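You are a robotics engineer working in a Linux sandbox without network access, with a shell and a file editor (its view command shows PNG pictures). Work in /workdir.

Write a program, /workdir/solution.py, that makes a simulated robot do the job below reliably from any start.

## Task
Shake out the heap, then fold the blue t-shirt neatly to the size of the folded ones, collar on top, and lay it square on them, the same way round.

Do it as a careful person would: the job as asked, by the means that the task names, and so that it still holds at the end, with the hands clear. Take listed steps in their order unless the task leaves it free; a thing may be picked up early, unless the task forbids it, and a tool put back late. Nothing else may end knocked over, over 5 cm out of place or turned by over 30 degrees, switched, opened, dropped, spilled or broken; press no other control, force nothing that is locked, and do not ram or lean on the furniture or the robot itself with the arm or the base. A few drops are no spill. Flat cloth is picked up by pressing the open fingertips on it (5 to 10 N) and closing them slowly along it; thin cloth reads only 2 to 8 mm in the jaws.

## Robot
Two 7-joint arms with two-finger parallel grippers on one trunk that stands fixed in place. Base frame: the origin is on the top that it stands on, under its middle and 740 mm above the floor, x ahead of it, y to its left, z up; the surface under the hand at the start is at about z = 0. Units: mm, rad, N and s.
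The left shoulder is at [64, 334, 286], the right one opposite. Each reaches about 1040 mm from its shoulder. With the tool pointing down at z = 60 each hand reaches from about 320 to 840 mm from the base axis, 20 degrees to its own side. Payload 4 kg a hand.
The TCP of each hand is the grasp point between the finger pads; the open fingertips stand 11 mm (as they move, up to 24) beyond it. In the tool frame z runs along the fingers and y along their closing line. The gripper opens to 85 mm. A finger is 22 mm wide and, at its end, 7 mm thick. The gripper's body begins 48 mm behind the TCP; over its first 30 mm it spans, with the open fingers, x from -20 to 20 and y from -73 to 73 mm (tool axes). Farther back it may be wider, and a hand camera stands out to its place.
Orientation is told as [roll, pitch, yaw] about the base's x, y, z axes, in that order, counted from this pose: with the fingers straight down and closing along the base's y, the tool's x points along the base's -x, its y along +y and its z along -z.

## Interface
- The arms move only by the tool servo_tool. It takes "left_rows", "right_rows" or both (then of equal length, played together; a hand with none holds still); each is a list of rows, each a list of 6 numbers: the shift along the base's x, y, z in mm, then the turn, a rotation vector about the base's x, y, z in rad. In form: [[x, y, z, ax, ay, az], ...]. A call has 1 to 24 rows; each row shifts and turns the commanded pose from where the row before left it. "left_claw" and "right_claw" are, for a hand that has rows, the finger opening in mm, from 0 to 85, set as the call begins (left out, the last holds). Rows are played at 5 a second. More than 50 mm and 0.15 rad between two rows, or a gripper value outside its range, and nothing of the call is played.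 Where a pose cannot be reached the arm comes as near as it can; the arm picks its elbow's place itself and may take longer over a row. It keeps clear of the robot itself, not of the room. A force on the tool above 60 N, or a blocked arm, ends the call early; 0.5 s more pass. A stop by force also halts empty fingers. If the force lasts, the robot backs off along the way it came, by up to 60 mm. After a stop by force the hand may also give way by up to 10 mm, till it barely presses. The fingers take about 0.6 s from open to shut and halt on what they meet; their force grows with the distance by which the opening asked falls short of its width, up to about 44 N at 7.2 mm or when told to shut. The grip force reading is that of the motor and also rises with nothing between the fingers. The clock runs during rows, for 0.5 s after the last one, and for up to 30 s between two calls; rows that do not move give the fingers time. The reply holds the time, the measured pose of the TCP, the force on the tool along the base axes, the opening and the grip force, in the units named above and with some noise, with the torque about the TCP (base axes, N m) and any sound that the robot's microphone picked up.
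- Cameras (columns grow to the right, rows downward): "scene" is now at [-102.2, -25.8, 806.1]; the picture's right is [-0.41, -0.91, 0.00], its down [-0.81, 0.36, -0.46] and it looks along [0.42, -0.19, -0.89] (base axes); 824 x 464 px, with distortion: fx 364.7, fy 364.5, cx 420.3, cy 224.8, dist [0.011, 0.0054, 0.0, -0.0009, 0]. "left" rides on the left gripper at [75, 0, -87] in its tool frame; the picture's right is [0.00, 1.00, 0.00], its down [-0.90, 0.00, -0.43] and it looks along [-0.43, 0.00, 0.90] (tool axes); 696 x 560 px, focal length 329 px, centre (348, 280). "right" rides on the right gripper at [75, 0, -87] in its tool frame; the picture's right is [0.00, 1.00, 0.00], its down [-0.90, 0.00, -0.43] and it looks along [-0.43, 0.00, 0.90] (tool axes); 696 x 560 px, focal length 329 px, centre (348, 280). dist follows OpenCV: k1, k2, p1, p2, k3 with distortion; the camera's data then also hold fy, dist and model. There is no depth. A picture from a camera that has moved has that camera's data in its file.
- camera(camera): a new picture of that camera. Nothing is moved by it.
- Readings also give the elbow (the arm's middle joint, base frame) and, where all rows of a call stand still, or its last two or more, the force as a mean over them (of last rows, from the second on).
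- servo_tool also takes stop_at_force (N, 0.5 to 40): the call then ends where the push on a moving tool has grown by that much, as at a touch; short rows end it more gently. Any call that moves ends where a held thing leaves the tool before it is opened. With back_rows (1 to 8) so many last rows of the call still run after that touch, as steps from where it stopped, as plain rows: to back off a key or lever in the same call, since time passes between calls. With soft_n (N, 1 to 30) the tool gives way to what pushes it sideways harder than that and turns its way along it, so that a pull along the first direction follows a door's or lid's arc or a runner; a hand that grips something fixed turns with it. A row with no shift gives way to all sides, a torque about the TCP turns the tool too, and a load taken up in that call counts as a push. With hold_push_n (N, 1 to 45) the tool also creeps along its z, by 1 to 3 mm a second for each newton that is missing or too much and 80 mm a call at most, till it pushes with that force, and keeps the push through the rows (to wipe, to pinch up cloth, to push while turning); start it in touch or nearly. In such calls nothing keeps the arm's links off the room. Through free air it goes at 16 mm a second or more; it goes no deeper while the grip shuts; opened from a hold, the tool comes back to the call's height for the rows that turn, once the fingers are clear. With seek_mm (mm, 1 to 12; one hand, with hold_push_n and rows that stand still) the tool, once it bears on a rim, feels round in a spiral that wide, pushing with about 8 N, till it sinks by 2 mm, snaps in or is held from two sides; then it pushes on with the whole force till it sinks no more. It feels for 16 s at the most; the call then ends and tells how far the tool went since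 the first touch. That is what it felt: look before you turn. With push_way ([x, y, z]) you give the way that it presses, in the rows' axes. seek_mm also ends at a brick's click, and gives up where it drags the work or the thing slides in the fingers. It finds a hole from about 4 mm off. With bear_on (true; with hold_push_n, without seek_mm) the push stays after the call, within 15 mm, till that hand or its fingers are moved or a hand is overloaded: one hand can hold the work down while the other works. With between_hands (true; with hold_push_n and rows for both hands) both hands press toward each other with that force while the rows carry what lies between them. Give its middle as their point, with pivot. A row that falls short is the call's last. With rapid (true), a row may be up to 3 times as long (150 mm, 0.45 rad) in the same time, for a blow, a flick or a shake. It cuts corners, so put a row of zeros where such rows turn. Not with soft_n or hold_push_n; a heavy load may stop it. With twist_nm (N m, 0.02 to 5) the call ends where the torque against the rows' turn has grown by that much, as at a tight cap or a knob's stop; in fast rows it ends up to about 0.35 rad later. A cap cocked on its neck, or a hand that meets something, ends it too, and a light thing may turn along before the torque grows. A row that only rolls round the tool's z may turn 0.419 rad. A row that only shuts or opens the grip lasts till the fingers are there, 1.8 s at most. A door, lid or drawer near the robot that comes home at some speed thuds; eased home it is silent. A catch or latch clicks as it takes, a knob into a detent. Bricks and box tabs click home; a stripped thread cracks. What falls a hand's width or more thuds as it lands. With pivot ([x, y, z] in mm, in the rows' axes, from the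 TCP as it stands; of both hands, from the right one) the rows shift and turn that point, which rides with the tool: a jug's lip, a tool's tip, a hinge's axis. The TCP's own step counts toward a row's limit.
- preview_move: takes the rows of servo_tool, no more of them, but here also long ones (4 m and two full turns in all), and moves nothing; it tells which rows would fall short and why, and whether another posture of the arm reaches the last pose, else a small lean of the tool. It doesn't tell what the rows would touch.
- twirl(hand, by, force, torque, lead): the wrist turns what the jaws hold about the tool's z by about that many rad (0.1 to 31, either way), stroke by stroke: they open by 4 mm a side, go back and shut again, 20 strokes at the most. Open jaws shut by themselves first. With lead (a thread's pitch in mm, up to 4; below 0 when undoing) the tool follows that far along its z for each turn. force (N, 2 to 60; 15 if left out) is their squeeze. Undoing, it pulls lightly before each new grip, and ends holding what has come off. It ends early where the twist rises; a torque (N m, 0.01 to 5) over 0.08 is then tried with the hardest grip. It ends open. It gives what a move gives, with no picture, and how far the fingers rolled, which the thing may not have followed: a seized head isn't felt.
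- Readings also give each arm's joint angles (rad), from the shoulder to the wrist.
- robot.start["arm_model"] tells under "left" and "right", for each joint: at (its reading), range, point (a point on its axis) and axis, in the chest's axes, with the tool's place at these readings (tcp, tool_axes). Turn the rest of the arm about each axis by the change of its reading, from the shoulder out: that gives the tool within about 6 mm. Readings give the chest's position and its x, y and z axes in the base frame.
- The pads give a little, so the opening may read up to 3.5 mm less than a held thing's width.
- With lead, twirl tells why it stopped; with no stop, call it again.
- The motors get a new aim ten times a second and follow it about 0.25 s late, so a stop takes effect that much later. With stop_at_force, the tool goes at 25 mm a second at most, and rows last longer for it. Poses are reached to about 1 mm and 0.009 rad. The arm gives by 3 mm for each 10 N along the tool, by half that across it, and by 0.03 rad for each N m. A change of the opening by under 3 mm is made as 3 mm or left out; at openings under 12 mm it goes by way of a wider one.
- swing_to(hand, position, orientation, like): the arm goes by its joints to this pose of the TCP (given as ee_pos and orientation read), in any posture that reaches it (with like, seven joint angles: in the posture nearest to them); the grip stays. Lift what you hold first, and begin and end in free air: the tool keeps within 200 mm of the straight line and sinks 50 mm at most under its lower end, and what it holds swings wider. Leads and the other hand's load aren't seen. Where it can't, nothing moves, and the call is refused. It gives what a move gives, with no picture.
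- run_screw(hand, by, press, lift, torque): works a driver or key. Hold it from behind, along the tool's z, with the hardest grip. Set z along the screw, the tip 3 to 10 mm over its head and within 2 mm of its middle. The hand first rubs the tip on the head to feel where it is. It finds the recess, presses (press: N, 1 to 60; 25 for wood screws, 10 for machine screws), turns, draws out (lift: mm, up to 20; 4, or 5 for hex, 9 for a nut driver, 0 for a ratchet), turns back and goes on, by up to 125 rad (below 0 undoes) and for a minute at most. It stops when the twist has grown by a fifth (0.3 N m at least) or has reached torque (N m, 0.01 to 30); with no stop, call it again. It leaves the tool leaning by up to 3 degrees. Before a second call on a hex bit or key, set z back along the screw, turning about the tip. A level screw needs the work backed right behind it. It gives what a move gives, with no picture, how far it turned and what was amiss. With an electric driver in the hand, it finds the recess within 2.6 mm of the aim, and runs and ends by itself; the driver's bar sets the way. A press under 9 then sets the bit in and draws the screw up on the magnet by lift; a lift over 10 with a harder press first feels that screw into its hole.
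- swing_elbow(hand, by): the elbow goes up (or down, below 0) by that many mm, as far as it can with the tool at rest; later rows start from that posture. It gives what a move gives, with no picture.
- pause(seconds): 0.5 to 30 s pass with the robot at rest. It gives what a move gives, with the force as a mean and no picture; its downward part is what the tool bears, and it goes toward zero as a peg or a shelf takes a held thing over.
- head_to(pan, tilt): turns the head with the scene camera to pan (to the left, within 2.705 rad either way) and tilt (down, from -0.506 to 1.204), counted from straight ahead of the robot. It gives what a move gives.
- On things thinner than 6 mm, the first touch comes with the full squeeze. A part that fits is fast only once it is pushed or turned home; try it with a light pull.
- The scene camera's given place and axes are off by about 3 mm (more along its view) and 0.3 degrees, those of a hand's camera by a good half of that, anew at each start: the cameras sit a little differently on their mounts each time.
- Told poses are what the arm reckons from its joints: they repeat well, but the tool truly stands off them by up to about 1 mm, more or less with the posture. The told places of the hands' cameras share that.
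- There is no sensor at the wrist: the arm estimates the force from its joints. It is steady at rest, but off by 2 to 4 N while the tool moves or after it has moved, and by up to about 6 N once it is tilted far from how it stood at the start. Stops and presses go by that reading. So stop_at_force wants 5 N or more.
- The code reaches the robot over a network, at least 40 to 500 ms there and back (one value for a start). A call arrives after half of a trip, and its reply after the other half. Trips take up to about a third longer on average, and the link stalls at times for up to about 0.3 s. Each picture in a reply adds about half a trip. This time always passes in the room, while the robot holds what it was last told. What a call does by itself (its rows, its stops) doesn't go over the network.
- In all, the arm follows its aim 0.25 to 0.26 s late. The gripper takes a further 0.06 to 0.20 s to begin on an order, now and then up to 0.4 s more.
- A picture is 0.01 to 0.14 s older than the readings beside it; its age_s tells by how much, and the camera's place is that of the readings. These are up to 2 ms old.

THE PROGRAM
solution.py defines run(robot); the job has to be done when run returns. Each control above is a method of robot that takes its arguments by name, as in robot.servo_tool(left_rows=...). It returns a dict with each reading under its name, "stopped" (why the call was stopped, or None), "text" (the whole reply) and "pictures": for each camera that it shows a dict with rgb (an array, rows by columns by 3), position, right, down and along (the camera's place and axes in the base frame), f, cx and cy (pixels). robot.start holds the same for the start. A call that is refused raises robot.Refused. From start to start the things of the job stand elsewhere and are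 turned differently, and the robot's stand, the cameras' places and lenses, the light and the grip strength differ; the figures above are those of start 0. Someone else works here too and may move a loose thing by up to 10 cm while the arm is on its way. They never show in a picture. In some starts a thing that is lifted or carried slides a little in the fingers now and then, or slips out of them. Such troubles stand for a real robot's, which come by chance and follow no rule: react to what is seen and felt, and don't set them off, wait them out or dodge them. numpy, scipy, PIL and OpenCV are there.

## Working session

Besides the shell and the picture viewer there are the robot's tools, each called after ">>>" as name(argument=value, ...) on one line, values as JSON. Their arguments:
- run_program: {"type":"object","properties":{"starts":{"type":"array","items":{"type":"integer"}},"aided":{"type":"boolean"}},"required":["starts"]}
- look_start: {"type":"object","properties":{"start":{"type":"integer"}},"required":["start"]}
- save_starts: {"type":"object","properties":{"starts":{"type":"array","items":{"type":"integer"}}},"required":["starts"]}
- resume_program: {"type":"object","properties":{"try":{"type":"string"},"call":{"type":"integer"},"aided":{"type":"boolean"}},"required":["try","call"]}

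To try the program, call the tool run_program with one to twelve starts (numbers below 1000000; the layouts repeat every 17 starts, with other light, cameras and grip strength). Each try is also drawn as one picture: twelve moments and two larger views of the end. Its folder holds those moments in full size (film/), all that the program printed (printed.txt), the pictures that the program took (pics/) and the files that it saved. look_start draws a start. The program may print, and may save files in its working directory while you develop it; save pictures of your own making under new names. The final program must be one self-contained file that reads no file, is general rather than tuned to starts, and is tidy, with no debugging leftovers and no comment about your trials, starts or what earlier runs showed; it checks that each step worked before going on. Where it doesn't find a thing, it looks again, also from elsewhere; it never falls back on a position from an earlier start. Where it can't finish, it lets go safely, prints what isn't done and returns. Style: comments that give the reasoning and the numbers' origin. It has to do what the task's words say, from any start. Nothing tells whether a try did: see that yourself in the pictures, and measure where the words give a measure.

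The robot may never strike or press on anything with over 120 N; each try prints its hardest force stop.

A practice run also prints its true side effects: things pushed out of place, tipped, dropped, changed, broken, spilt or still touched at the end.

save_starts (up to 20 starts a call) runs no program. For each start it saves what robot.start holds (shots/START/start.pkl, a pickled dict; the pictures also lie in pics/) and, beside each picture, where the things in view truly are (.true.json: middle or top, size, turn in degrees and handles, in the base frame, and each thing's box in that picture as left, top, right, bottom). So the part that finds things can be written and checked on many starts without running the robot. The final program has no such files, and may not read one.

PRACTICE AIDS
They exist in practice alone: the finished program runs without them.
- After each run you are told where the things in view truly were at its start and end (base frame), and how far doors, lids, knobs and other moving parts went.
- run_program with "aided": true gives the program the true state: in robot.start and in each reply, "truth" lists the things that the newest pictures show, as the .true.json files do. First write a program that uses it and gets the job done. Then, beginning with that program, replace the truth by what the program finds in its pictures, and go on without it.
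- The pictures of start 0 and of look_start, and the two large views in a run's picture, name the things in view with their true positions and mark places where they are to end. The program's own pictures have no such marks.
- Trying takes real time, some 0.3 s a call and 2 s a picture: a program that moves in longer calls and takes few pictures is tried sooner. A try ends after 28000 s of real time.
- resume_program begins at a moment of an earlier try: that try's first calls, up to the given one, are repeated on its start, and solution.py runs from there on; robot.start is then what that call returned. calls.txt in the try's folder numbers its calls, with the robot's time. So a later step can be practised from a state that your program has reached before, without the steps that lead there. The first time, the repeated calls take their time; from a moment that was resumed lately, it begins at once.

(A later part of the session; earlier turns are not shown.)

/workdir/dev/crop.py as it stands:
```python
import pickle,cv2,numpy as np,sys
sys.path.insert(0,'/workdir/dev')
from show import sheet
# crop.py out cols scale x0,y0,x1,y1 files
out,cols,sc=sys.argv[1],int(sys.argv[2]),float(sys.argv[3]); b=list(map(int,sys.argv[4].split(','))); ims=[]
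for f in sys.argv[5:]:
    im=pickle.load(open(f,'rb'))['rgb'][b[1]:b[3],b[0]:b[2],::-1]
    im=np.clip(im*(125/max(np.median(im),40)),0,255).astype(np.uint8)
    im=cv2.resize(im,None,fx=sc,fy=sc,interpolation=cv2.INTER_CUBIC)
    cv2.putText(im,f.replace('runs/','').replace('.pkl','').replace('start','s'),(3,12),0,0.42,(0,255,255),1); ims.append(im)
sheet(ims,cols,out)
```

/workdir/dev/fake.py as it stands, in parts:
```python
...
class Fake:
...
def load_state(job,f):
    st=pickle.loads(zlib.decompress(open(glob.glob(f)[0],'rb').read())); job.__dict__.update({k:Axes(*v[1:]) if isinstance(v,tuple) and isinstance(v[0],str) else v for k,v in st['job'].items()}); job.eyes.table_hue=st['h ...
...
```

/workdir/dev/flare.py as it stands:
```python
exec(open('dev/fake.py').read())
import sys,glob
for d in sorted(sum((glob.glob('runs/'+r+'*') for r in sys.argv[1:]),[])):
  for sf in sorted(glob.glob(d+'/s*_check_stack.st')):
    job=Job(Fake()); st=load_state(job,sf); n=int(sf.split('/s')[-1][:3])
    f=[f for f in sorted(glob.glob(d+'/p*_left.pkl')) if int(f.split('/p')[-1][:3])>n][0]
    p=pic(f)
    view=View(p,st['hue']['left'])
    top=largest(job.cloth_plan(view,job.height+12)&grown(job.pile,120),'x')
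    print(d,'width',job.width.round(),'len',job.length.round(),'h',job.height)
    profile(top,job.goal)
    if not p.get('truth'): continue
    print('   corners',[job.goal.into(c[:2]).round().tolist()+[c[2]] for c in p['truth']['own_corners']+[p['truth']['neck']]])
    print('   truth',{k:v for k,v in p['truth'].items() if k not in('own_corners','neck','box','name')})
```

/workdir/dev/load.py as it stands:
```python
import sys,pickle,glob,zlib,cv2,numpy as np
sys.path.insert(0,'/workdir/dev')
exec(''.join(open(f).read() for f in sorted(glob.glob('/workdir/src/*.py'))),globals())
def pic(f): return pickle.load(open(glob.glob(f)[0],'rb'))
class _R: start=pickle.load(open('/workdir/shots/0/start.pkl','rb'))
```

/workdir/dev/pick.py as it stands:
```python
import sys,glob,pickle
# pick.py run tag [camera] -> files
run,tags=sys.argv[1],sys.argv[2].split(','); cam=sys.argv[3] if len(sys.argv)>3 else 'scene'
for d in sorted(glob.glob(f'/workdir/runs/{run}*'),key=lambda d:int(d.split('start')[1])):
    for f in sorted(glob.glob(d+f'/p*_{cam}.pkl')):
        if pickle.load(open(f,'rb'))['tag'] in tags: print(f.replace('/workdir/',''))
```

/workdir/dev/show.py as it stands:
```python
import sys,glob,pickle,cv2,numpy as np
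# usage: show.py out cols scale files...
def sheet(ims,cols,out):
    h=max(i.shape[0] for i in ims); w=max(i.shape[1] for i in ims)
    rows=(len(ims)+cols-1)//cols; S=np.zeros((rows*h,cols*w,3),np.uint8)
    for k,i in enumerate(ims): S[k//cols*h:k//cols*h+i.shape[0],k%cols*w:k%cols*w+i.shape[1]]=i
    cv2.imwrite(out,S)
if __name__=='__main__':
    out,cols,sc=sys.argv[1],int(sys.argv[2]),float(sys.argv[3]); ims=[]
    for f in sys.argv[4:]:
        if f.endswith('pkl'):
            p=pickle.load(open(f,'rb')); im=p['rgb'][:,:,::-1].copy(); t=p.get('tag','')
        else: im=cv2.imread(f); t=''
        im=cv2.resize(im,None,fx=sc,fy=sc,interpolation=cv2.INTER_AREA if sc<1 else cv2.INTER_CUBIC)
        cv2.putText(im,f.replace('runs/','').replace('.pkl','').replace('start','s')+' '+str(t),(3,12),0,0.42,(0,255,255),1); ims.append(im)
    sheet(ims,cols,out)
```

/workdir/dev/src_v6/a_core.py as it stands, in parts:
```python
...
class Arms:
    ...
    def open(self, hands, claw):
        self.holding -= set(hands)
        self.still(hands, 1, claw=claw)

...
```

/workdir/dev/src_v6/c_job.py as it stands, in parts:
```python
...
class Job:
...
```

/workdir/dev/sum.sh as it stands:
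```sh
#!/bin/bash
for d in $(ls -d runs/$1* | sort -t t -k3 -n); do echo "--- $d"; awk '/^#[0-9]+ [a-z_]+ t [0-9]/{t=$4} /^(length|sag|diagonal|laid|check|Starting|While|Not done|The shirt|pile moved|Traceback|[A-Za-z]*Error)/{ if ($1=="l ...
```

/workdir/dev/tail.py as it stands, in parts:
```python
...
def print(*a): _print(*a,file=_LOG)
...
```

View /tmp/a.png

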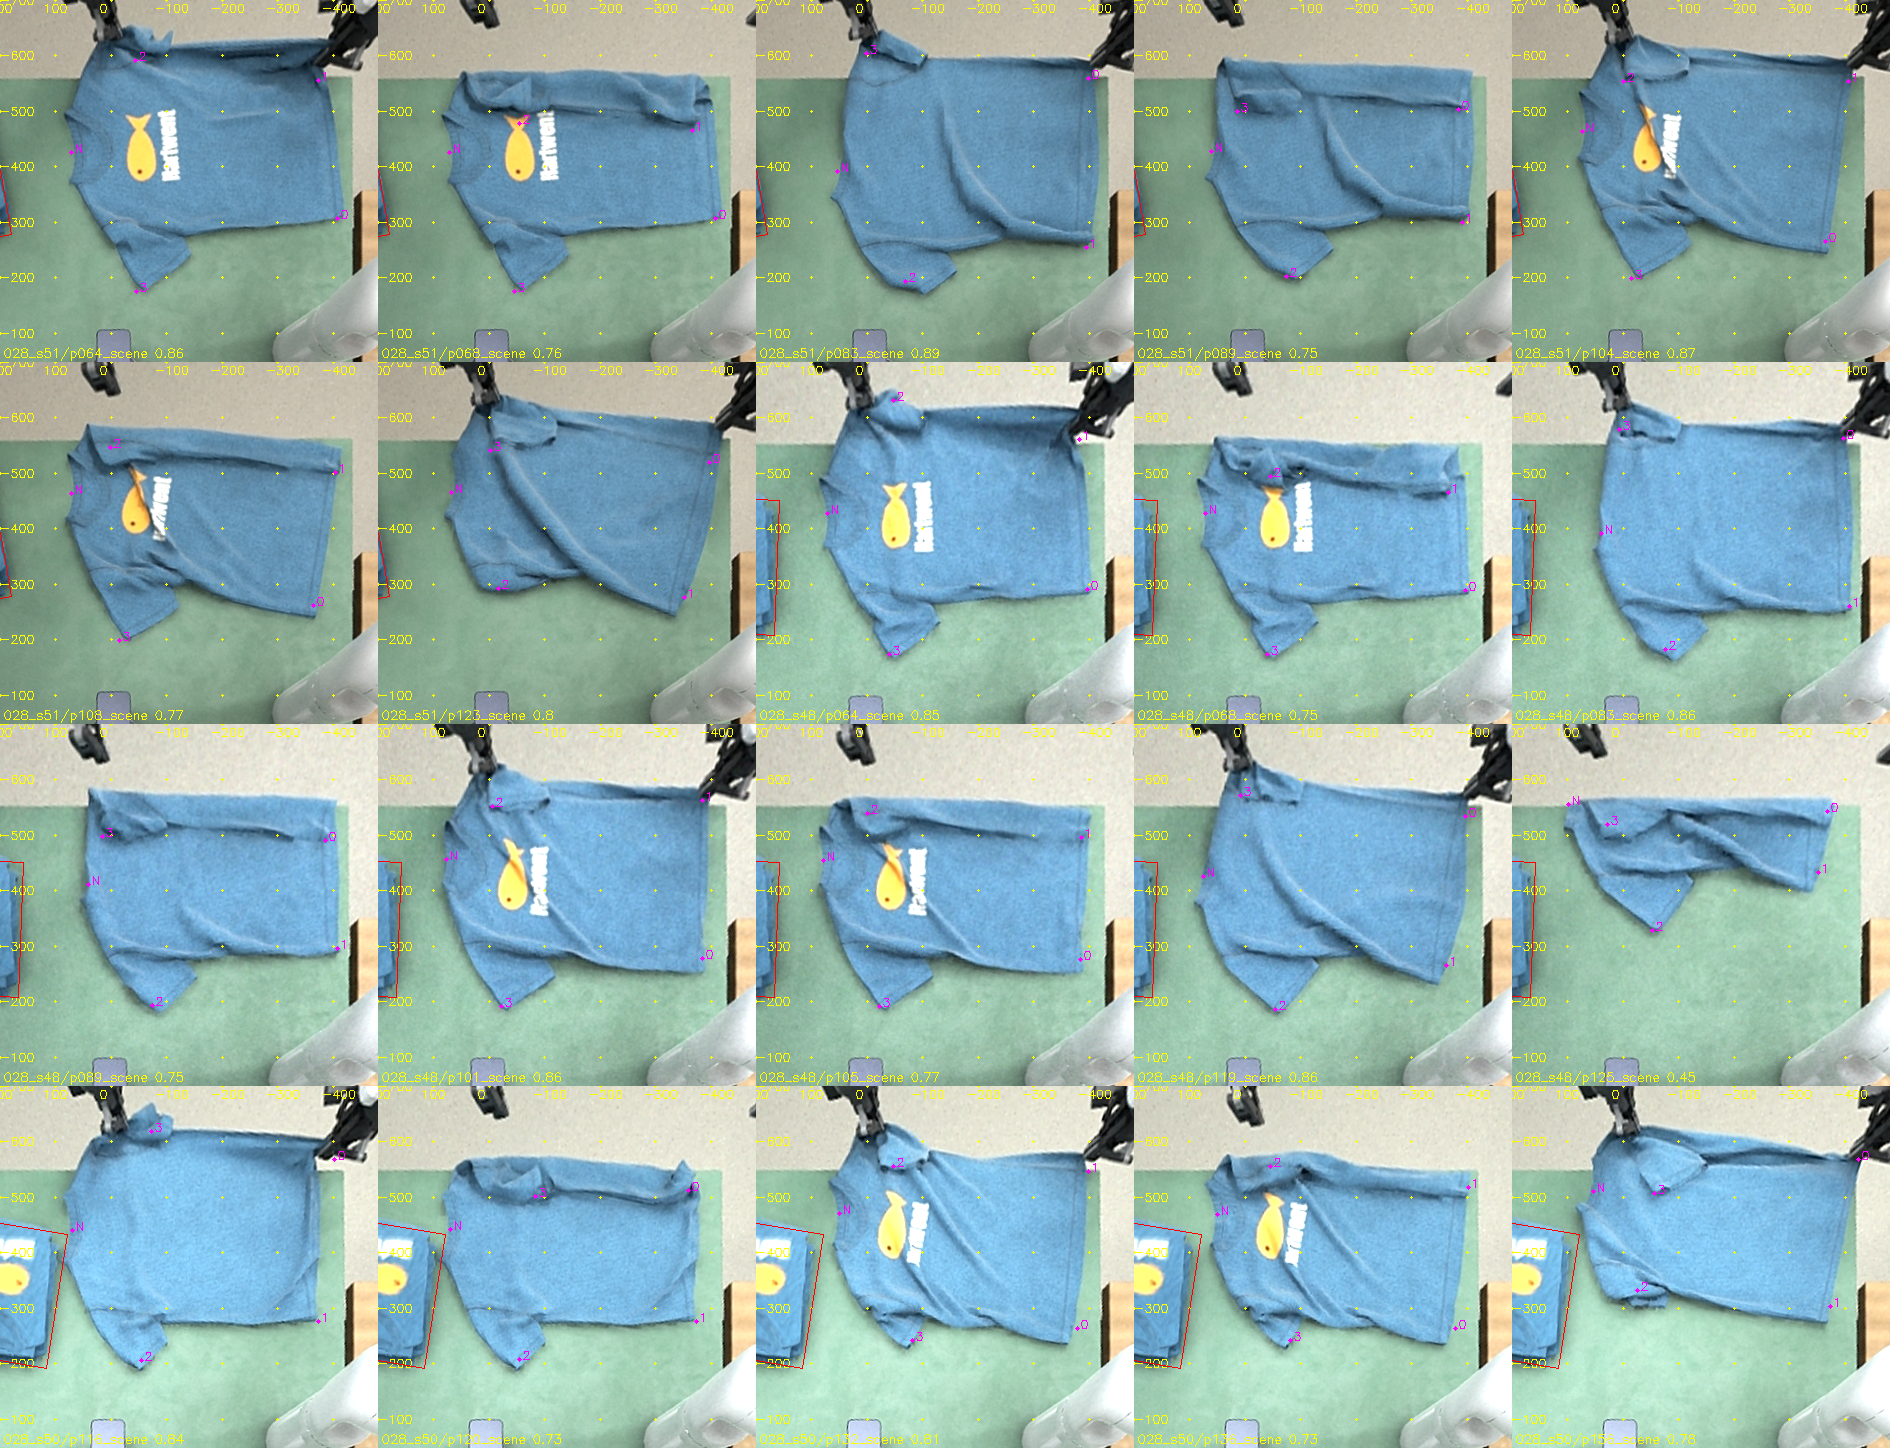

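```bash
cd /workdir; cat > dev/flips.py <<'E'
exec(open('dev/fake.py').read())
import sys,glob,re
rows=[]
for d in sorted(sum((glob.glob('runs/'+r+'*') for r in sys.argv[1:]),[]),key=lambda d:(d[:8],int(d.split('start')[1]))):
  log=open(d+'/log.txt').read().split('\n'); P={int(f.split('/p')[-1][:3]):f for f in glob.glob(d+'/p*_scene.pkl')}
  for sf in sorted(glob.glob(d+'/s*_hold_side.st')):
    job=Job(Fake()); st=load_state(job,sf); n=int(sf.split('/s')[-1][:3])
    before=pic(P[max(k for k in P if k<=n)])
    after=[k for k in sorted(P) if k>n and pic(P[k])['tag']!='hold_side'][:1]
    if before['tag'] not in('take_near_side',) or not after: continue
    a=pic(P[after[0]])
    if a['tag']!='lay_side': continue
    g=st['aim']['left'][0][:2]; t=before['truth']; C=np.array(t['own_corners'])[:,:2]; N=np.array(t['neck'][:2])
    k=2+np.argmin(C[2:,0]); dt=np.linalg.norm(C[k]-g); dn=np.linalg.norm(N-g)
    i=[j for j,l in enumerate(log) if l.startswith('== hold_side @%d'%n)][0]
    nxt=[l for l in log[i:] if l.startswith('laid')][0]; v=list(map(float,re.findall(r'-?\d+\.\d*',nxt)))
    t=a['truth']; C=np.array(t['own_corners'])[:,:2]; N=np.array(t['neck'][:2]); hand=np.array(a['hands']['left'][0][:2])+[4,-6.5]; hr=np.array(a['hands']['right'][0][:2])+[4,6.5]
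    hem=C[np.argmin(C[:2,0])]; tip=C[5-k]
    rows.append((dt,dn,'%s %3d tip %3.0f neck %3.0f | span %3.0f ang %5.1f miss %2.0f %2.0f %2.0f u %3.0f v %3.0f | hand-neck %s neck-hem %3.0f neck-tip %3.0f open %.2f %s'%(d[5:],n,dt,dn,hand[1]-hr[1],v[2],v[4],v[5],v[6],v[7],v[8],(hand-N).round(),np.linalg.norm(N-hem),np.linalg.norm(N-tip),t['lies_open'],'F' if v[3]>1500 else 'B')))
for r in sorted(rows,key=lambda r:(r[2][:3],r[1]-r[0])): print(r[2])
E
python3 dev/flips.py 027 028
```

```text
027_start42 114 tip  93 neck 114 | span 366 ang -14.6 miss 10 38 66 u  78 v  54 | hand-neck [111. -47.] neck-hem 446 neck-tip 163 open 0.69 F
027_start34 100 tip  89 neck 123 | span 364 ang  -5.8 miss  4 34 56 u 110 v  86 | hand-neck [ 99. -55.] neck-hem 432 neck-tip 179 open 0.71 B
027_start42 129 tip  87 neck 138 | span 366 ang  -5.7 miss  4 27 82 u 108 v  71 | hand-neck [115. -59.] neck-hem 447 neck-tip 133 open 0.72 B
027_start41 156 tip 113 neck 166 | span 366 ang   0.0 miss  6 28 23 u 149 v 107 | hand-neck [132. -73.] neck-hem 459 neck-tip 236 open 0.74 B
027_start38 120 tip  90 neck 146 | span 365 ang  -2.0 miss  3 50 84 u 129 v  85 | hand-neck [115. -31.] neck-hem 436 neck-tip 104 open 0.70 F
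027_start36 179 tip  95 neck 155 | span 365 ang  -8.8 miss  3 20 83 u 105 v  87 | hand-neck [112. -76.] neck-hem 456 neck-tip 138 open 0.70 B
027_start45 108 tip 104 neck 168 | span 366 ang  -7.4 miss  5 10  9 u 132 v  70 | hand-neck [134. -71.] neck-hem 474 neck-tip 258 open 0.79 B
027_start36 119 tip  99 neck 170 | span 365 ang  -5.9 miss 12 11  0 u 126 v  64 | hand-neck [147. -74.] neck-hem 481 neck-tip 275 open 0.78 F
027_start43 102 tip  98 neck 177 | span 365 ang  -8.1 miss 13 15 31 u 120 v  60 | hand-neck [142. -69.] neck-hem 466 neck-tip 219 open 0.76 B
027_start39 102 tip  99 neck 178 | span 365 ang  -7.5 miss  5 13 24 u 155 v  76 | hand-neck [150. -83.] neck-hem 468 neck-tip 240 open 0.81 B
027_start39  70 tip  90 neck 175 | span 366 ang   2.9 miss  7 17 25 u 153 v  91 | hand-neck [143. -60.] neck-hem 461 neck-tip 220 open 0.76 B
027_start36 210 tip  23 neck 119 | span 366 ang -12.0 miss  4 33 54 u  49 v  81 | hand-neck [ 69. -70.] neck-hem 456 neck-tip 148 open 0.67 F
027_start38  90 tip  83 neck 185 | span 366 ang  -2.0 miss  3 10 37 u 162 v  66 | hand-neck [159. -67.] neck-hem 491 neck-tip 234 open 0.81 F
027_start36  87 tip  80 neck 189 | span 364 ang  -8.9 miss 12 23  7 u 142 v  54 | hand-neck [139. -40.] neck-hem 452 neck-tip 263 open 0.79 F
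027_start34  70 tip  87 neck 196 | span 365 ang   1.9 miss  5 37 18 u 176 v 102 | hand-neck [159. -64.] neck-hem 448 neck-tip 258 open 0.80 B
027_start36 102 tip  78 neck 188 | span 364 ang  -8.7 miss  2 15 24 u 146 v  81 | hand-neck [163. -92.] neck-hem 470 neck-tip 253 open 0.82 B
027_start42  99 tip  54 neck 174 | span 366 ang  -8.5 miss  4 41 39 u 120 v  83 | hand-neck [158. -27.] neck-hem 400 neck-tip 178 open 0.77 B
027_start34 115 tip  55 neck 179 | span 364 ang  -8.9 miss  7 36 58 u 106 v  60 | hand-neck [143. -32.] neck-hem 436 neck-tip 177 open 0.75 F
027_start38  70 tip  79 neck 204 | span 366 ang  -8.2 miss  8 20  7 u 140 v  76 | hand-neck [159. -87.] neck-hem 472 neck-tip 255 open 0.81 B
027_start40  70 tip  65 neck 190 | span 366 ang  -0.5 miss  5 12 34 u 195 v  76 | hand-neck [184. -73.] neck-hem 503 neck-tip 223 open 0.88 F
027_start43 119 tip  52 neck 179 | span 367 ang  -3.1 miss  3 19 14 u 155 v  74 | hand-neck [185. -68.] neck-hem 463 neck-tip 256 open 0.79 F
027_start43  87 tip  64 neck 193 | span 365 ang  -3.9 miss  3 18 27 u 159 v  82 | hand-neck [148. -85.] neck-hem 489 neck-tip 272 open 0.82 F
027_start38 105 tip  54 neck 189 | span 366 ang  -4.9 miss  2 35 52 u 150 v  87 | hand-neck [153. -69.] neck-hem 455 neck-tip 227 open 0.77 B
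027_start36  70 tip  69 neck 211 | span 364 ang  -9.8 miss  5 13  0 u 137 v  65 | hand-neck [168. -84.] neck-hem 475 neck-tip 264 open 0.84 B
027_start45  70 tip  62 neck 213 | span 366 ang   5.6 miss  6 17 47 u 199 v 108 | hand-neck [189. -68.] neck-hem 476 neck-tip 197 open 0.84 B
027_start45  93 tip  51 neck 204 | span 367 ang  -8.9 miss  7 15 17 u 134 v  68 | hand-neck [163. -85.] neck-hem 476 neck-tip 260 open 0.82 F
027_start41 185 tip  52 neck 205 | span 365 ang  -9.0 miss 12 19  9 u 134 v  64 | hand-neck [170. -69.] neck-hem 457 neck-tip 233 open 0.78 B
027_start35  85 tip  55 neck 221 | span 367 ang  -0.9 miss  2  6 17 u 189 v  78 | hand-neck [190. -74.] neck-hem 485 neck-tip 252 open 0.86 B
027_start42  84 tip  50 neck 217 | span 366 ang   4.4 miss  2 42 38 u 209 v  96 | hand-neck [197. -22.] neck-hem 441 neck-tip 216 open 0.82 F
027_start35  70 tip  47 neck 217 | span 366 ang  -1.2 miss  3  6  3 u 190 v  74 | hand-neck [182. -71.] neck-hem 497 neck-tip 276 open 0.90 F
027_start44 156 tip  54 neck 225 | span 368 ang  -6.8 miss  7 15  0 u 150 v  62 | hand-neck [173. -80.] neck-hem 478 neck-tip 265 open 0.85 B
027_start34  85 tip  44 neck 217 | span 364 ang  -5.9 miss  6 49  4 u 148 v  67 | hand-neck [178.  -2.] neck-hem 407 neck-tip 207 open 0.78 F
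027_start43  70 tip  49 neck 233 | span 365 ang  -7.2 miss  8 19  0 u 164 v  80 | hand-neck [189. -93.] neck-hem 467 neck-tip 248 open 0.84 B
027_start40  85 tip  31 neck 221 | span 366 ang  -2.1 miss  3  4 18 u 171 v  83 | hand-neck [182. -77.] neck-hem 479 neck-tip 259 open 0.86 B
027_start41 170 tip  24 neck 217 | span 366 ang  -3.4 miss  6  6 20 u 185 v  71 | hand-neck [184. -72.] neck-hem 486 neck-tip 229 open 0.85 F
027_start39  87 tip  28 neck 231 | span 365 ang  -5.2 miss  7 14  0 u 158 v  63 | hand-neck [205. -72.] neck-hem 475 neck-tip 273 open 0.86 F
028_start48 128 tip 138 neck 137 | span 387 ang -11.5 miss  5 11 41 u 113 v  59 | hand-neck [ 96. -73.] neck-hem 490 neck-tip 209 open 0.77 F
028_start50 144 tip 116 neck 148 | span 391 ang -12.1 miss  3  9 51 u  98 v  61 | hand-neck [106. -80.] neck-hem 474 neck-tip 195 open 0.78 B
028_start51 111 tip  91 neck 188 | span 396 ang -19.6 miss  7 12 15 u  85 v  37 | hand-neck [148. -72.] neck-hem 460 neck-tip 192 open 0.80 B
028_start48  92 tip  70 neck 178 | span 374 ang  -5.2 miss  4  8  0 u 165 v  71 | hand-neck [156. -82.] neck-hem 493 neck-tip 283 open 0.86 F
028_start50 123 tip  80 neck 187 | span 374 ang -16.1 miss 17 16  6 u 106 v  39 | hand-neck [145. -75.] neck-hem 475 neck-tip 263 open 0.81 F
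028_start47  95 tip  78 neck 199 | span 371 ang  -3.2 miss  5  7 60 u 150 v  74 | hand-neck [162. -69.] neck-hem 470 neck-tip 199 open 0.78 B
028_start51  92 tip  71 neck 196 | span 393 ang -11.7 miss  7 12  0 u 140 v  55 | hand-neck [152. -78.] neck-hem 481 neck-tip 278 open 0.87 F
028_start47  71 tip  65 neck 198 | span 380 ang  -4.7 miss  2 16 21 u 178 v  70 | hand-neck [162. -71.] neck-hem 492 neck-tip 270 open 0.87 F
028_start58  90 tip  57 neck 211 | span 380 ang  -1.9 miss  2  4  0 u 171 v  76 | hand-neck [178. -74.] neck-hem 491 neck-tip 273 open 0.88 B
028_start48 108 tip  59 neck 223 | span 391 ang -15.7 miss  9 11  0 u 109 v  35 | hand-neck [188. -80.] neck-hem 465 neck-tip 272 open 0.86 B
028_start48 147 tip  11 neck 198 | span 379 ang -18.3 miss  6 16 13 u  88 v  47 | hand-neck [158. -76.] neck-hem 452 neck-tip 179 open 0.79 B
028_start59  89 tip  39 neck 228 | span 378 ang   2.1 miss  1  5  0 u 193 v  92 | hand-neck [197. -75.] neck-hem 490 neck-tip 267 open 0.89 B
028_start61 157 tip  42 neck 234 | span 364 ang  -0.0 miss  6  6  4 u 191 v  77 | hand-neck [194. -76.] neck-hem 500 neck-tip 264 open 0.90 F
028_start48  71 tip  41 neck 237 | span 386 ang  -4.2 miss  6 17  0 u 174 v  48 | hand-neck [220. -45.] neck-hem 465 neck-tip 239 open 0.86 B
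028_start55  71 tip  41 neck 239 | span 392 ang   0.7 miss  2  7  5 u 197 v  74 | hand-neck [194. -66.] neck-hem 494 neck-tip 261 open 0.90 B
028_start59  71 tip  36 neck 234 | span 382 ang   4.5 miss  1  4  8 u 206 v  86 | hand-neck [214. -63.] neck-hem 495 neck-tip 262 open 0.91 F
028_start58  71 tip  38 neck 243 | span 387 ang   1.7 miss  2 11  3 u 204 v  68 | hand-neck [219. -58.] neck-hem 500 neck-tip 263 open 0.91 F
028_start53  71 tip  36 neck 244 | span 400 ang  -1.9 miss  3  7  1 u 201 v  64 | hand-neck [204. -61.] neck-hem 486 neck-tip 253 open 0.90 B
028_start51  71 tip  26 neck 251 | span 393 ang  -5.0 miss  8 16  0 u 165 v  51 | hand-neck [224. -57.] neck-hem 469 neck-tip 233 open 0.89 B
028_start54 113 tip  17 neck 265 | span 388 ang   0.5 miss  2 11  0 u 197 v  58 | hand-neck [234. -48.] neck-hem 475 neck-tip 260 open 0.89 B
028_start46 120 tip  23 neck 273 | span 384 ang   4.3 miss  3  7 30 u 213 v  78 | hand-neck [237. -54.] neck-hem 480 neck-tip 183 open 0.89 B
```

```bash
cd /workdir; cat > dev/hangs.py <<'E'
import sys,glob,pickle
# last hold_side picture before each lay
for r in sys.argv[1:]:
    r,_,ks=r.partition(':'); d=glob.glob('runs/'+r)[0]; fs=sorted(glob.glob(d+'/p*_scene.pkl')); tags=[pickle.load(open(f,'rb'))['tag'] for f in fs]
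    out=[fs[i] for i in range(len(fs)-1) if tags[i]=='hold_side' and tags[i+1]=='lay_side']
    for k,f in enumerate(out):
        if not ks or str(k) in ks: print(f)
E
python3 dev/crop.py /tmp/a.png 6 0.95 270,100,600,370 $(python3 dev/hangs.py 028_start48:1234 028_start51:123 028_start50:12 028_start47:12 028_start46:1 028_start53:1 028_start54:1 028_start55:1 028_start58:12 028_start59:12 028_start61:1 028_start48:0 028_start55:0 028_start59:0 028_start47:0)
```

```text
(no output)
```

View /tmp/a.png

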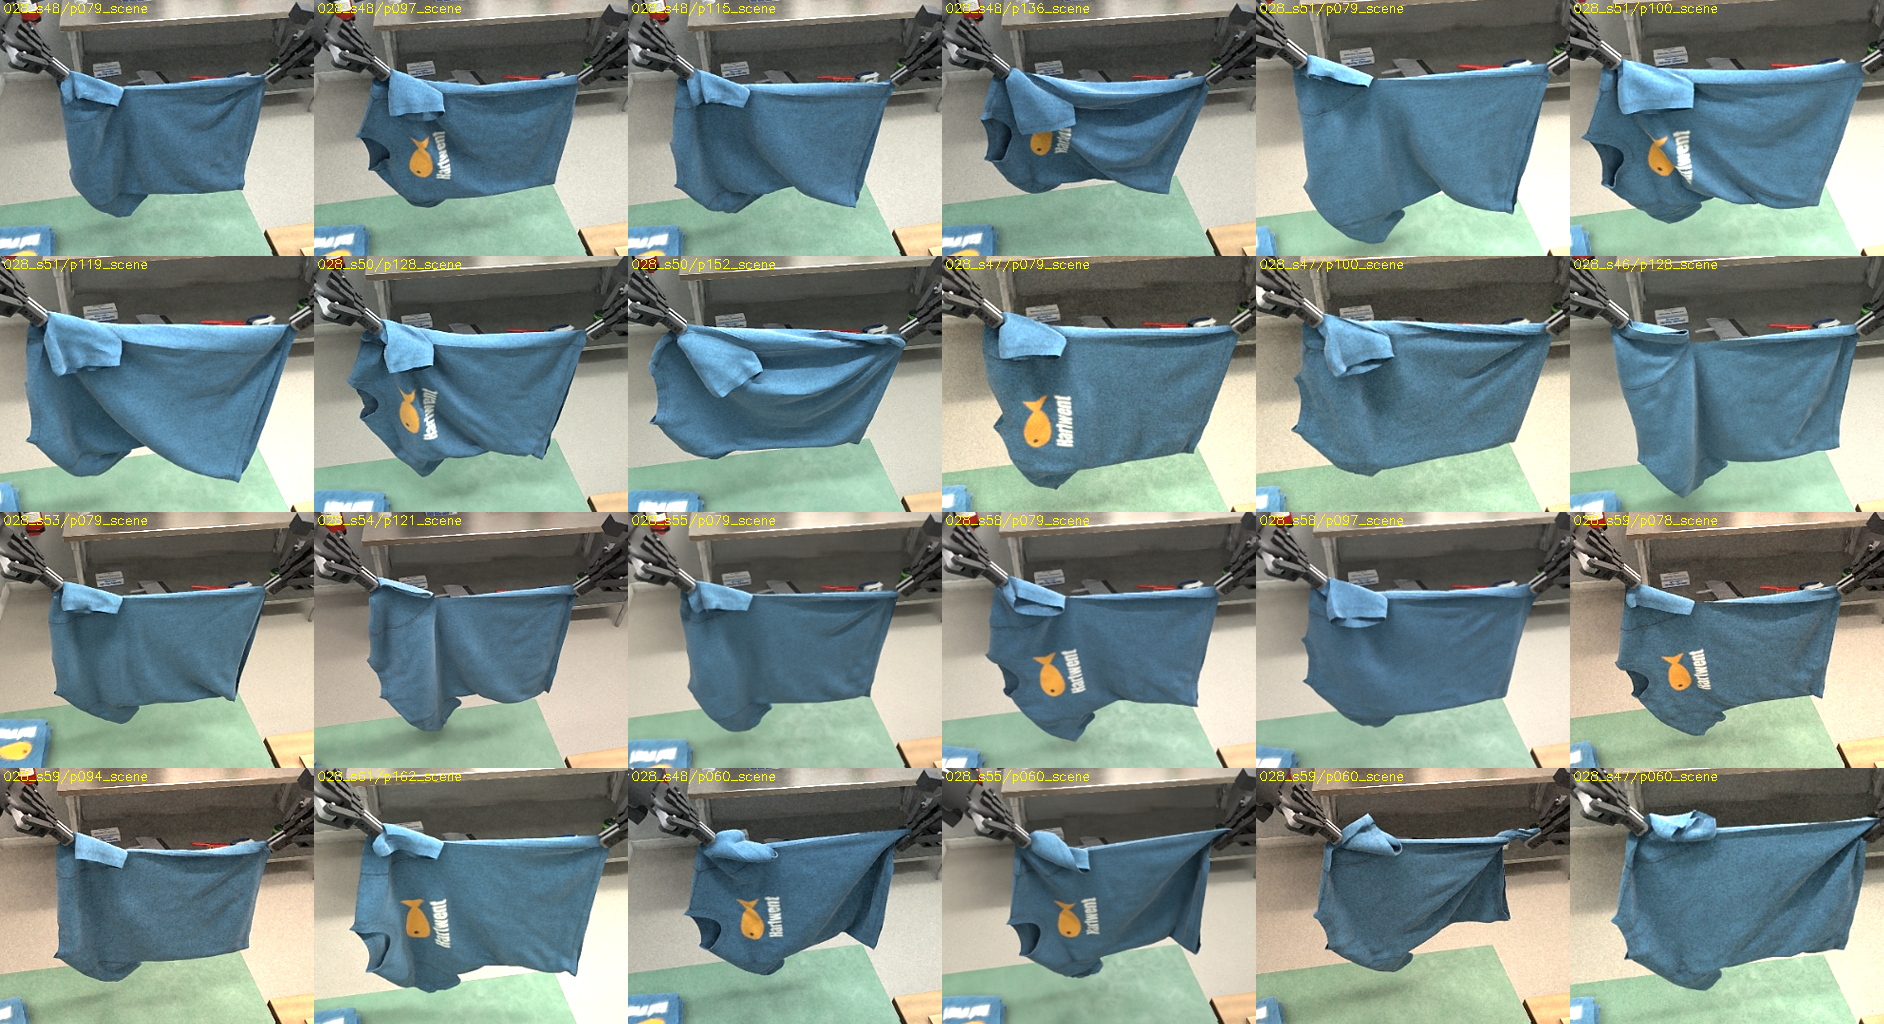

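```bash
cd /workdir; dev/res.sh 028_start46 028_start47 028_start53 028_start54 028_start58 028_start59; python3 dev/flare.py 028 | cut -c1-220;  for s in 46 47 53 54 55 58 59; do echo "-- $s"; grep -A2 '^outline' runs/028_start$s/log.txt | grep -v '^--' | cut -c1-150; grep -E '^(corners)' runs/028_start$s/log.txt | sed 's/array//g'; done
```

```text
runs/028_start46 width 214.0 len 242.0 h 34.0
outline v -14.0 242.0 
   near [-114. -118. -119. -115. -112. -108. -104.  -99.  -95.  -89.  -88.] 
   far  [ 92.  96.  97.  99. 101. 100. 100.  99.  97.  95.  92.]
   corners [[-38.0, 10.0, 43.0], [38.0, 47.0, 44.0], [50.0, 83.0, 71.0], [25.0, 38.0, 52.0], [-9.0, -5.0, 34.0]]
   truth {'centre': [348.0, 241.0, 56.0], 'corners': [[459.0, 160.0, 59.0], [459.0, 327.0, 58.0], [235.0, 330.0, 49.0], [243.0, 120.0, 35.0]], 'top_z': 81.0, 'lies_open': 0.27}
runs/028_start47 width 212.0 len 240.0 h 33.0
outline v -6.0 240.0 
   near [-92. -94. -98. -96. -96. -96. -68.  34. -94. -96. -98.] 
   far  [118. 114. 112. 112. 106. 102. 100. 100.  98.  94.  92.]
   corners [[-36.0, 17.0, 44.0], [74.0, 34.0, 52.0], [2.0, 84.0, 60.0], [-81.0, 72.0, 71.0], [15.0, 11.0, 41.0]]
   truth {'centre': [377.0, 289.0, 57.0], 'corners': [[486.0, 369.0, 61.0], [280.0, 406.0, 63.0], [266.0, 207.0, 64.0], [487.0, 199.0, 59.0]], 'top_z': 83.0, 'lies_open': 0.25}
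runs/028_start53 width 214.0 len 241.0 h 33.0
outline v -7.0 244.0 
   near [-118. -116. -114. -112. -110. -105. -101.  -93.   40.  -92.  -86.] 
   far  [109. 114. 111. 108. 104. 104. 102.  99.  97.  93.  91.]
   corners [[-36.0, 7.0, 35.0], [110.0, 18.0, 54.0], [-18.0, 79.0, 50.0], [15.0, 31.0, 66.0], [-9.0, 4.0, 44.0]]
   truth {'centre': [380.0, 299.0, 56.0], 'corners': [[502.0, 370.0, 59.0], [292.0, 423.0, 35.0], [270.0, 193.0, 50.0], [489.0, 207.0, 62.0]], 'top_z': 82.0, 'lies_open': 0.27}
runs/028_start54 width 210.0 len 242.0 h 40.0
outline v -14.0 252.0 
   near [-111. -117. -117. -117. -115. -113. -109. -105. -103. -101.  -97.  -95.] 
   far  [ 93.  97. 101. 103. 105. 105. 103. 101.  99.  95.  93.  97.]
   corners [[-40.0, 42.0, 43.0], [50.0, 55.0, 45.0], [-34.0, 126.0, 56.0], [5.0, 28.0, 46.0], [16.0, -5.0, 39.0]]
   truth {'centre': [285.0, 380.0, 56.0], 'corners': [[394.0, 475.0, 65.0], [160.0, 471.0, 47.0], [160.0, 275.0, 43.0], [388.0, 293.0, 55.0]], 'top_z': 81.0, 'lies_open': 0.29}
runs/028_start58 width 214.0 len 241.0 h 41.0
outline v -3.0 244.0 
   near [-109. -111. -111. -109. -106. -102. -101.  -98.  -97.  -95.  -91.] 
   far  [115. 115. 115. 113. 111. 107. 101.  95.  94.  90.  90.]
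   corners [[-23.0, 17.0, 50.0], [76.0, 35.0, 48.0], [5.0, 65.0, 49.0], [-68.0, 59.0, 69.0], [6.0, 7.0, 42.0]]
   truth {'centre': [332.0, 307.0, 57.0], 'corners': [[463.0, 364.0, 63.0], [253.0, 439.0, 65.0], [210.0, 229.0, 50.0], [417.0, 197.0, 50.0]], 'top_z': 80.0, 'lies_open': 0.27}
runs/028_start59 width 214.0 len 243.0 h 37.0
outline v 3.0 251.0 
   near [-100. -100.  -99.  -98.  -97.  -98.  -96.  -97.  -94.  -93.  -83.] 
   far  [104. 106. 106. 102.  99. 100.  99.  96.  93.  91.  87.]
   corners [[-18.0, 9.0, 40.0], [56.0, 32.0, 51.0], [-22.0, 98.0, 58.0], [30.0, 102.0, 79.0], [-2.0, 18.0, 48.0]]
   truth {'centre': [330.0, 326.0, 58.0], 'corners': [[446.0, 261.0, 51.0], [417.0, 423.0, 67.0], [213.0, 400.0, 46.0], [251.0, 204.0, 59.0]], 'top_z': 85.0, 'lies_open': 0.24}
-- 46
outline v 8.0 492.0 
   near [ -95. -100. -106. -107. -107. -105. -104. -102. -101. -101.  -99.  -98.  -96.  -95.  -91.  -87.  -84.  -80.  -79.  -75.  -69.  -64.  -60.] 
   far  [91. 90. 88. 86. 83. 81. 78. 76. 78. 79. 79. 78. 78. 79. 79. 79. 78. 78. 77. 79. 79. 80. 80.]
outline v -11.0 230.0 
   near [-77. -82. -84. -85. -86. -88. -87. -86. -83. -87.] 
   far  [107. 106. 105. 104. 100.  97.  94.  90.  89.  88.]
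corners {'left': ([-49.6, 458.3]), 'right': ([ 58.5, 465.2])}
corners {'left': ([-58.1, 212.5]), 'right': ([ 61.2, 216.3])}
-- 47
outline v 5.0 485.0 
   near [-95. -98. -99. -96. -95. -96. -94. -93. -92. -91. -86. -83. -82. -81. -81. -78. -75. -72. -69. -64. -63. -60.] 
   far  [91. 92. 91. 88. 83. 78. 77. 78. 77. 75. 72. 71. 74. 77. 80. 81. 82. 83. 83. 82. 85. 84.]
outline v -8.0 224.0 
   near [-91. -97. -95. -97. -93. -93. -90. -90. -88. -84.] 
   far  [89. 89. 87. 87. 89. 91. 90. 92. 92. 96.]
corners {'left': ([-49.9, 464.1]), 'right': ([ 58.1, 462.2])}
corners {'left': ([-59.6, 210.1]), 'right': ([ 64.5, 206.3])}
-- 53
outline v 2.0 488.0 
   near [-100. -106. -110. -112. -112. -112. -110. -106. -102. -100. -100.  -96.  -92.  -86.  -78.  -74.  -74.  -74.  -72.  -72.  -70.  -66.  -64.] 
   far  [84. 84. 78. 78. 78. 76. 74. 74. 74. 76. 74. 72. 70. 68. 70. 70. 70. 68. 66. 64. 64. 64. 64.]
outline v -1.0 231.0 
   near [-69. -75. -82. -85. -86. -89. -90. -87. -86. -87.] 
   far  [100. 105. 102. 101.  98.  95.  93.  90.  87.  86.]
corners {'left': ([-46.7, 468.7]), 'right': ([ 45.7, 470.1])}
corners {'left': ([-57.8, 213.3]), 'right': ([ 59. , 217.3])}
-- 54
outline v 0.0 492.0 
   near [-102. -105. -105. -107. -109. -111. -110. -108. -104. -102. -102. -103. -101. -101.  -97.  -93.  -92.  -88.  -86.  -82.  -80.  -75.  -69.] 
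   far  [90. 87. 85. 85. 85. 85. 82. 82. 82. 84. 82. 81. 83. 83. 83. 81. 80. 78. 78. 78. 78. 77. 77.]
outline v -8.0 237.0 
   near [ -71.  -76.  -79.  -84.  -87.  -90.  -92.  -93.  -98. -105. -102.] 
   far  [113. 110. 107. 106. 104. 101.  96.  93.  92.  93.  93.]
corners {'left': ([-56.4, 463.4]), 'right': ([ 59.9, 466.2])}
corners {'left': ([-74.7, 210.3]), 'right': ([ 65.5, 224.3])}
-- 55
outline v 2.0 488.0 
   near [ -95. -109. -109. -109. -107. -105. -103. -101.  -97.  -95.  -93.  -87.  -82.  -76.  -70.  -62.  -58.  -60.  -60.  -58.  -56.  -54.  -54.] 
   far  [83. 83. 81. 81. 81. 79. 79. 79. 79. 79. 81. 81. 80. 80. 80. 78. 76. 76. 74. 74. 72. 70. 68.]
corners {'left': ([-45.8, 470.6]), 'right': ([ 40.5, 473.2])}
-- 58
outline v 2.0 484.0 
   near [-86. -94. -95. -96. -96. -91. -83. -78. -80. -81. -80. -78. -77. -77. -74. -72. -71. -68. -66. -63. -61. -60. -60.] 
   far  [102. 105. 101. 100. 100.  99.  97.  96.  95.  93.  92.  90.  89.  89.  88.  87.  85.  84.  84.  83.  79.  80.  83.]
outline v -11.0 229.0 
   near [-101. -101. -107. -107. -108. -106. -102.  -98. -101.  -97.] 
   far  [89. 93. 93. 91. 92. 88. 86. 84. 81. 79.]
corners {'left': ([-50.1, 467.3]), 'right': ([ 50. , 468.3])}
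corners {'left': ([-73.3, 209.8]), 'right': ([ 54.7, 216. ])}
-- 59
outline v 2.0 484.0 
   near [-102. -107. -105. -101.  -97.  -91.  -86.  -82.  -80.  -78.  -79.  -77.  -75.  -75.  -74.  -72.  -72.  -70.  -69.  -67.  -63.  -59.  -56.] 
   far  [82. 86. 87. 89. 87. 89. 88. 88. 88. 88. 87. 87. 87. 87. 88. 86. 86. 84. 83. 85. 85. 83. 78.]
outline v -13.0 218.0 
   near [-107. -106. -107. -106. -106. -103.  -98.  -93.  -94.  -95.] 
   far  [75. 80. 81. 82. 83. 82. 81. 79. 80. 83.]
corners {'left': ([-54.8, 466.8]), 'right': ([ 53.6, 468.9])}
corners {'left': ([-66.2, 201.9]), 'right': ([ 52.8, 204.7])}
```

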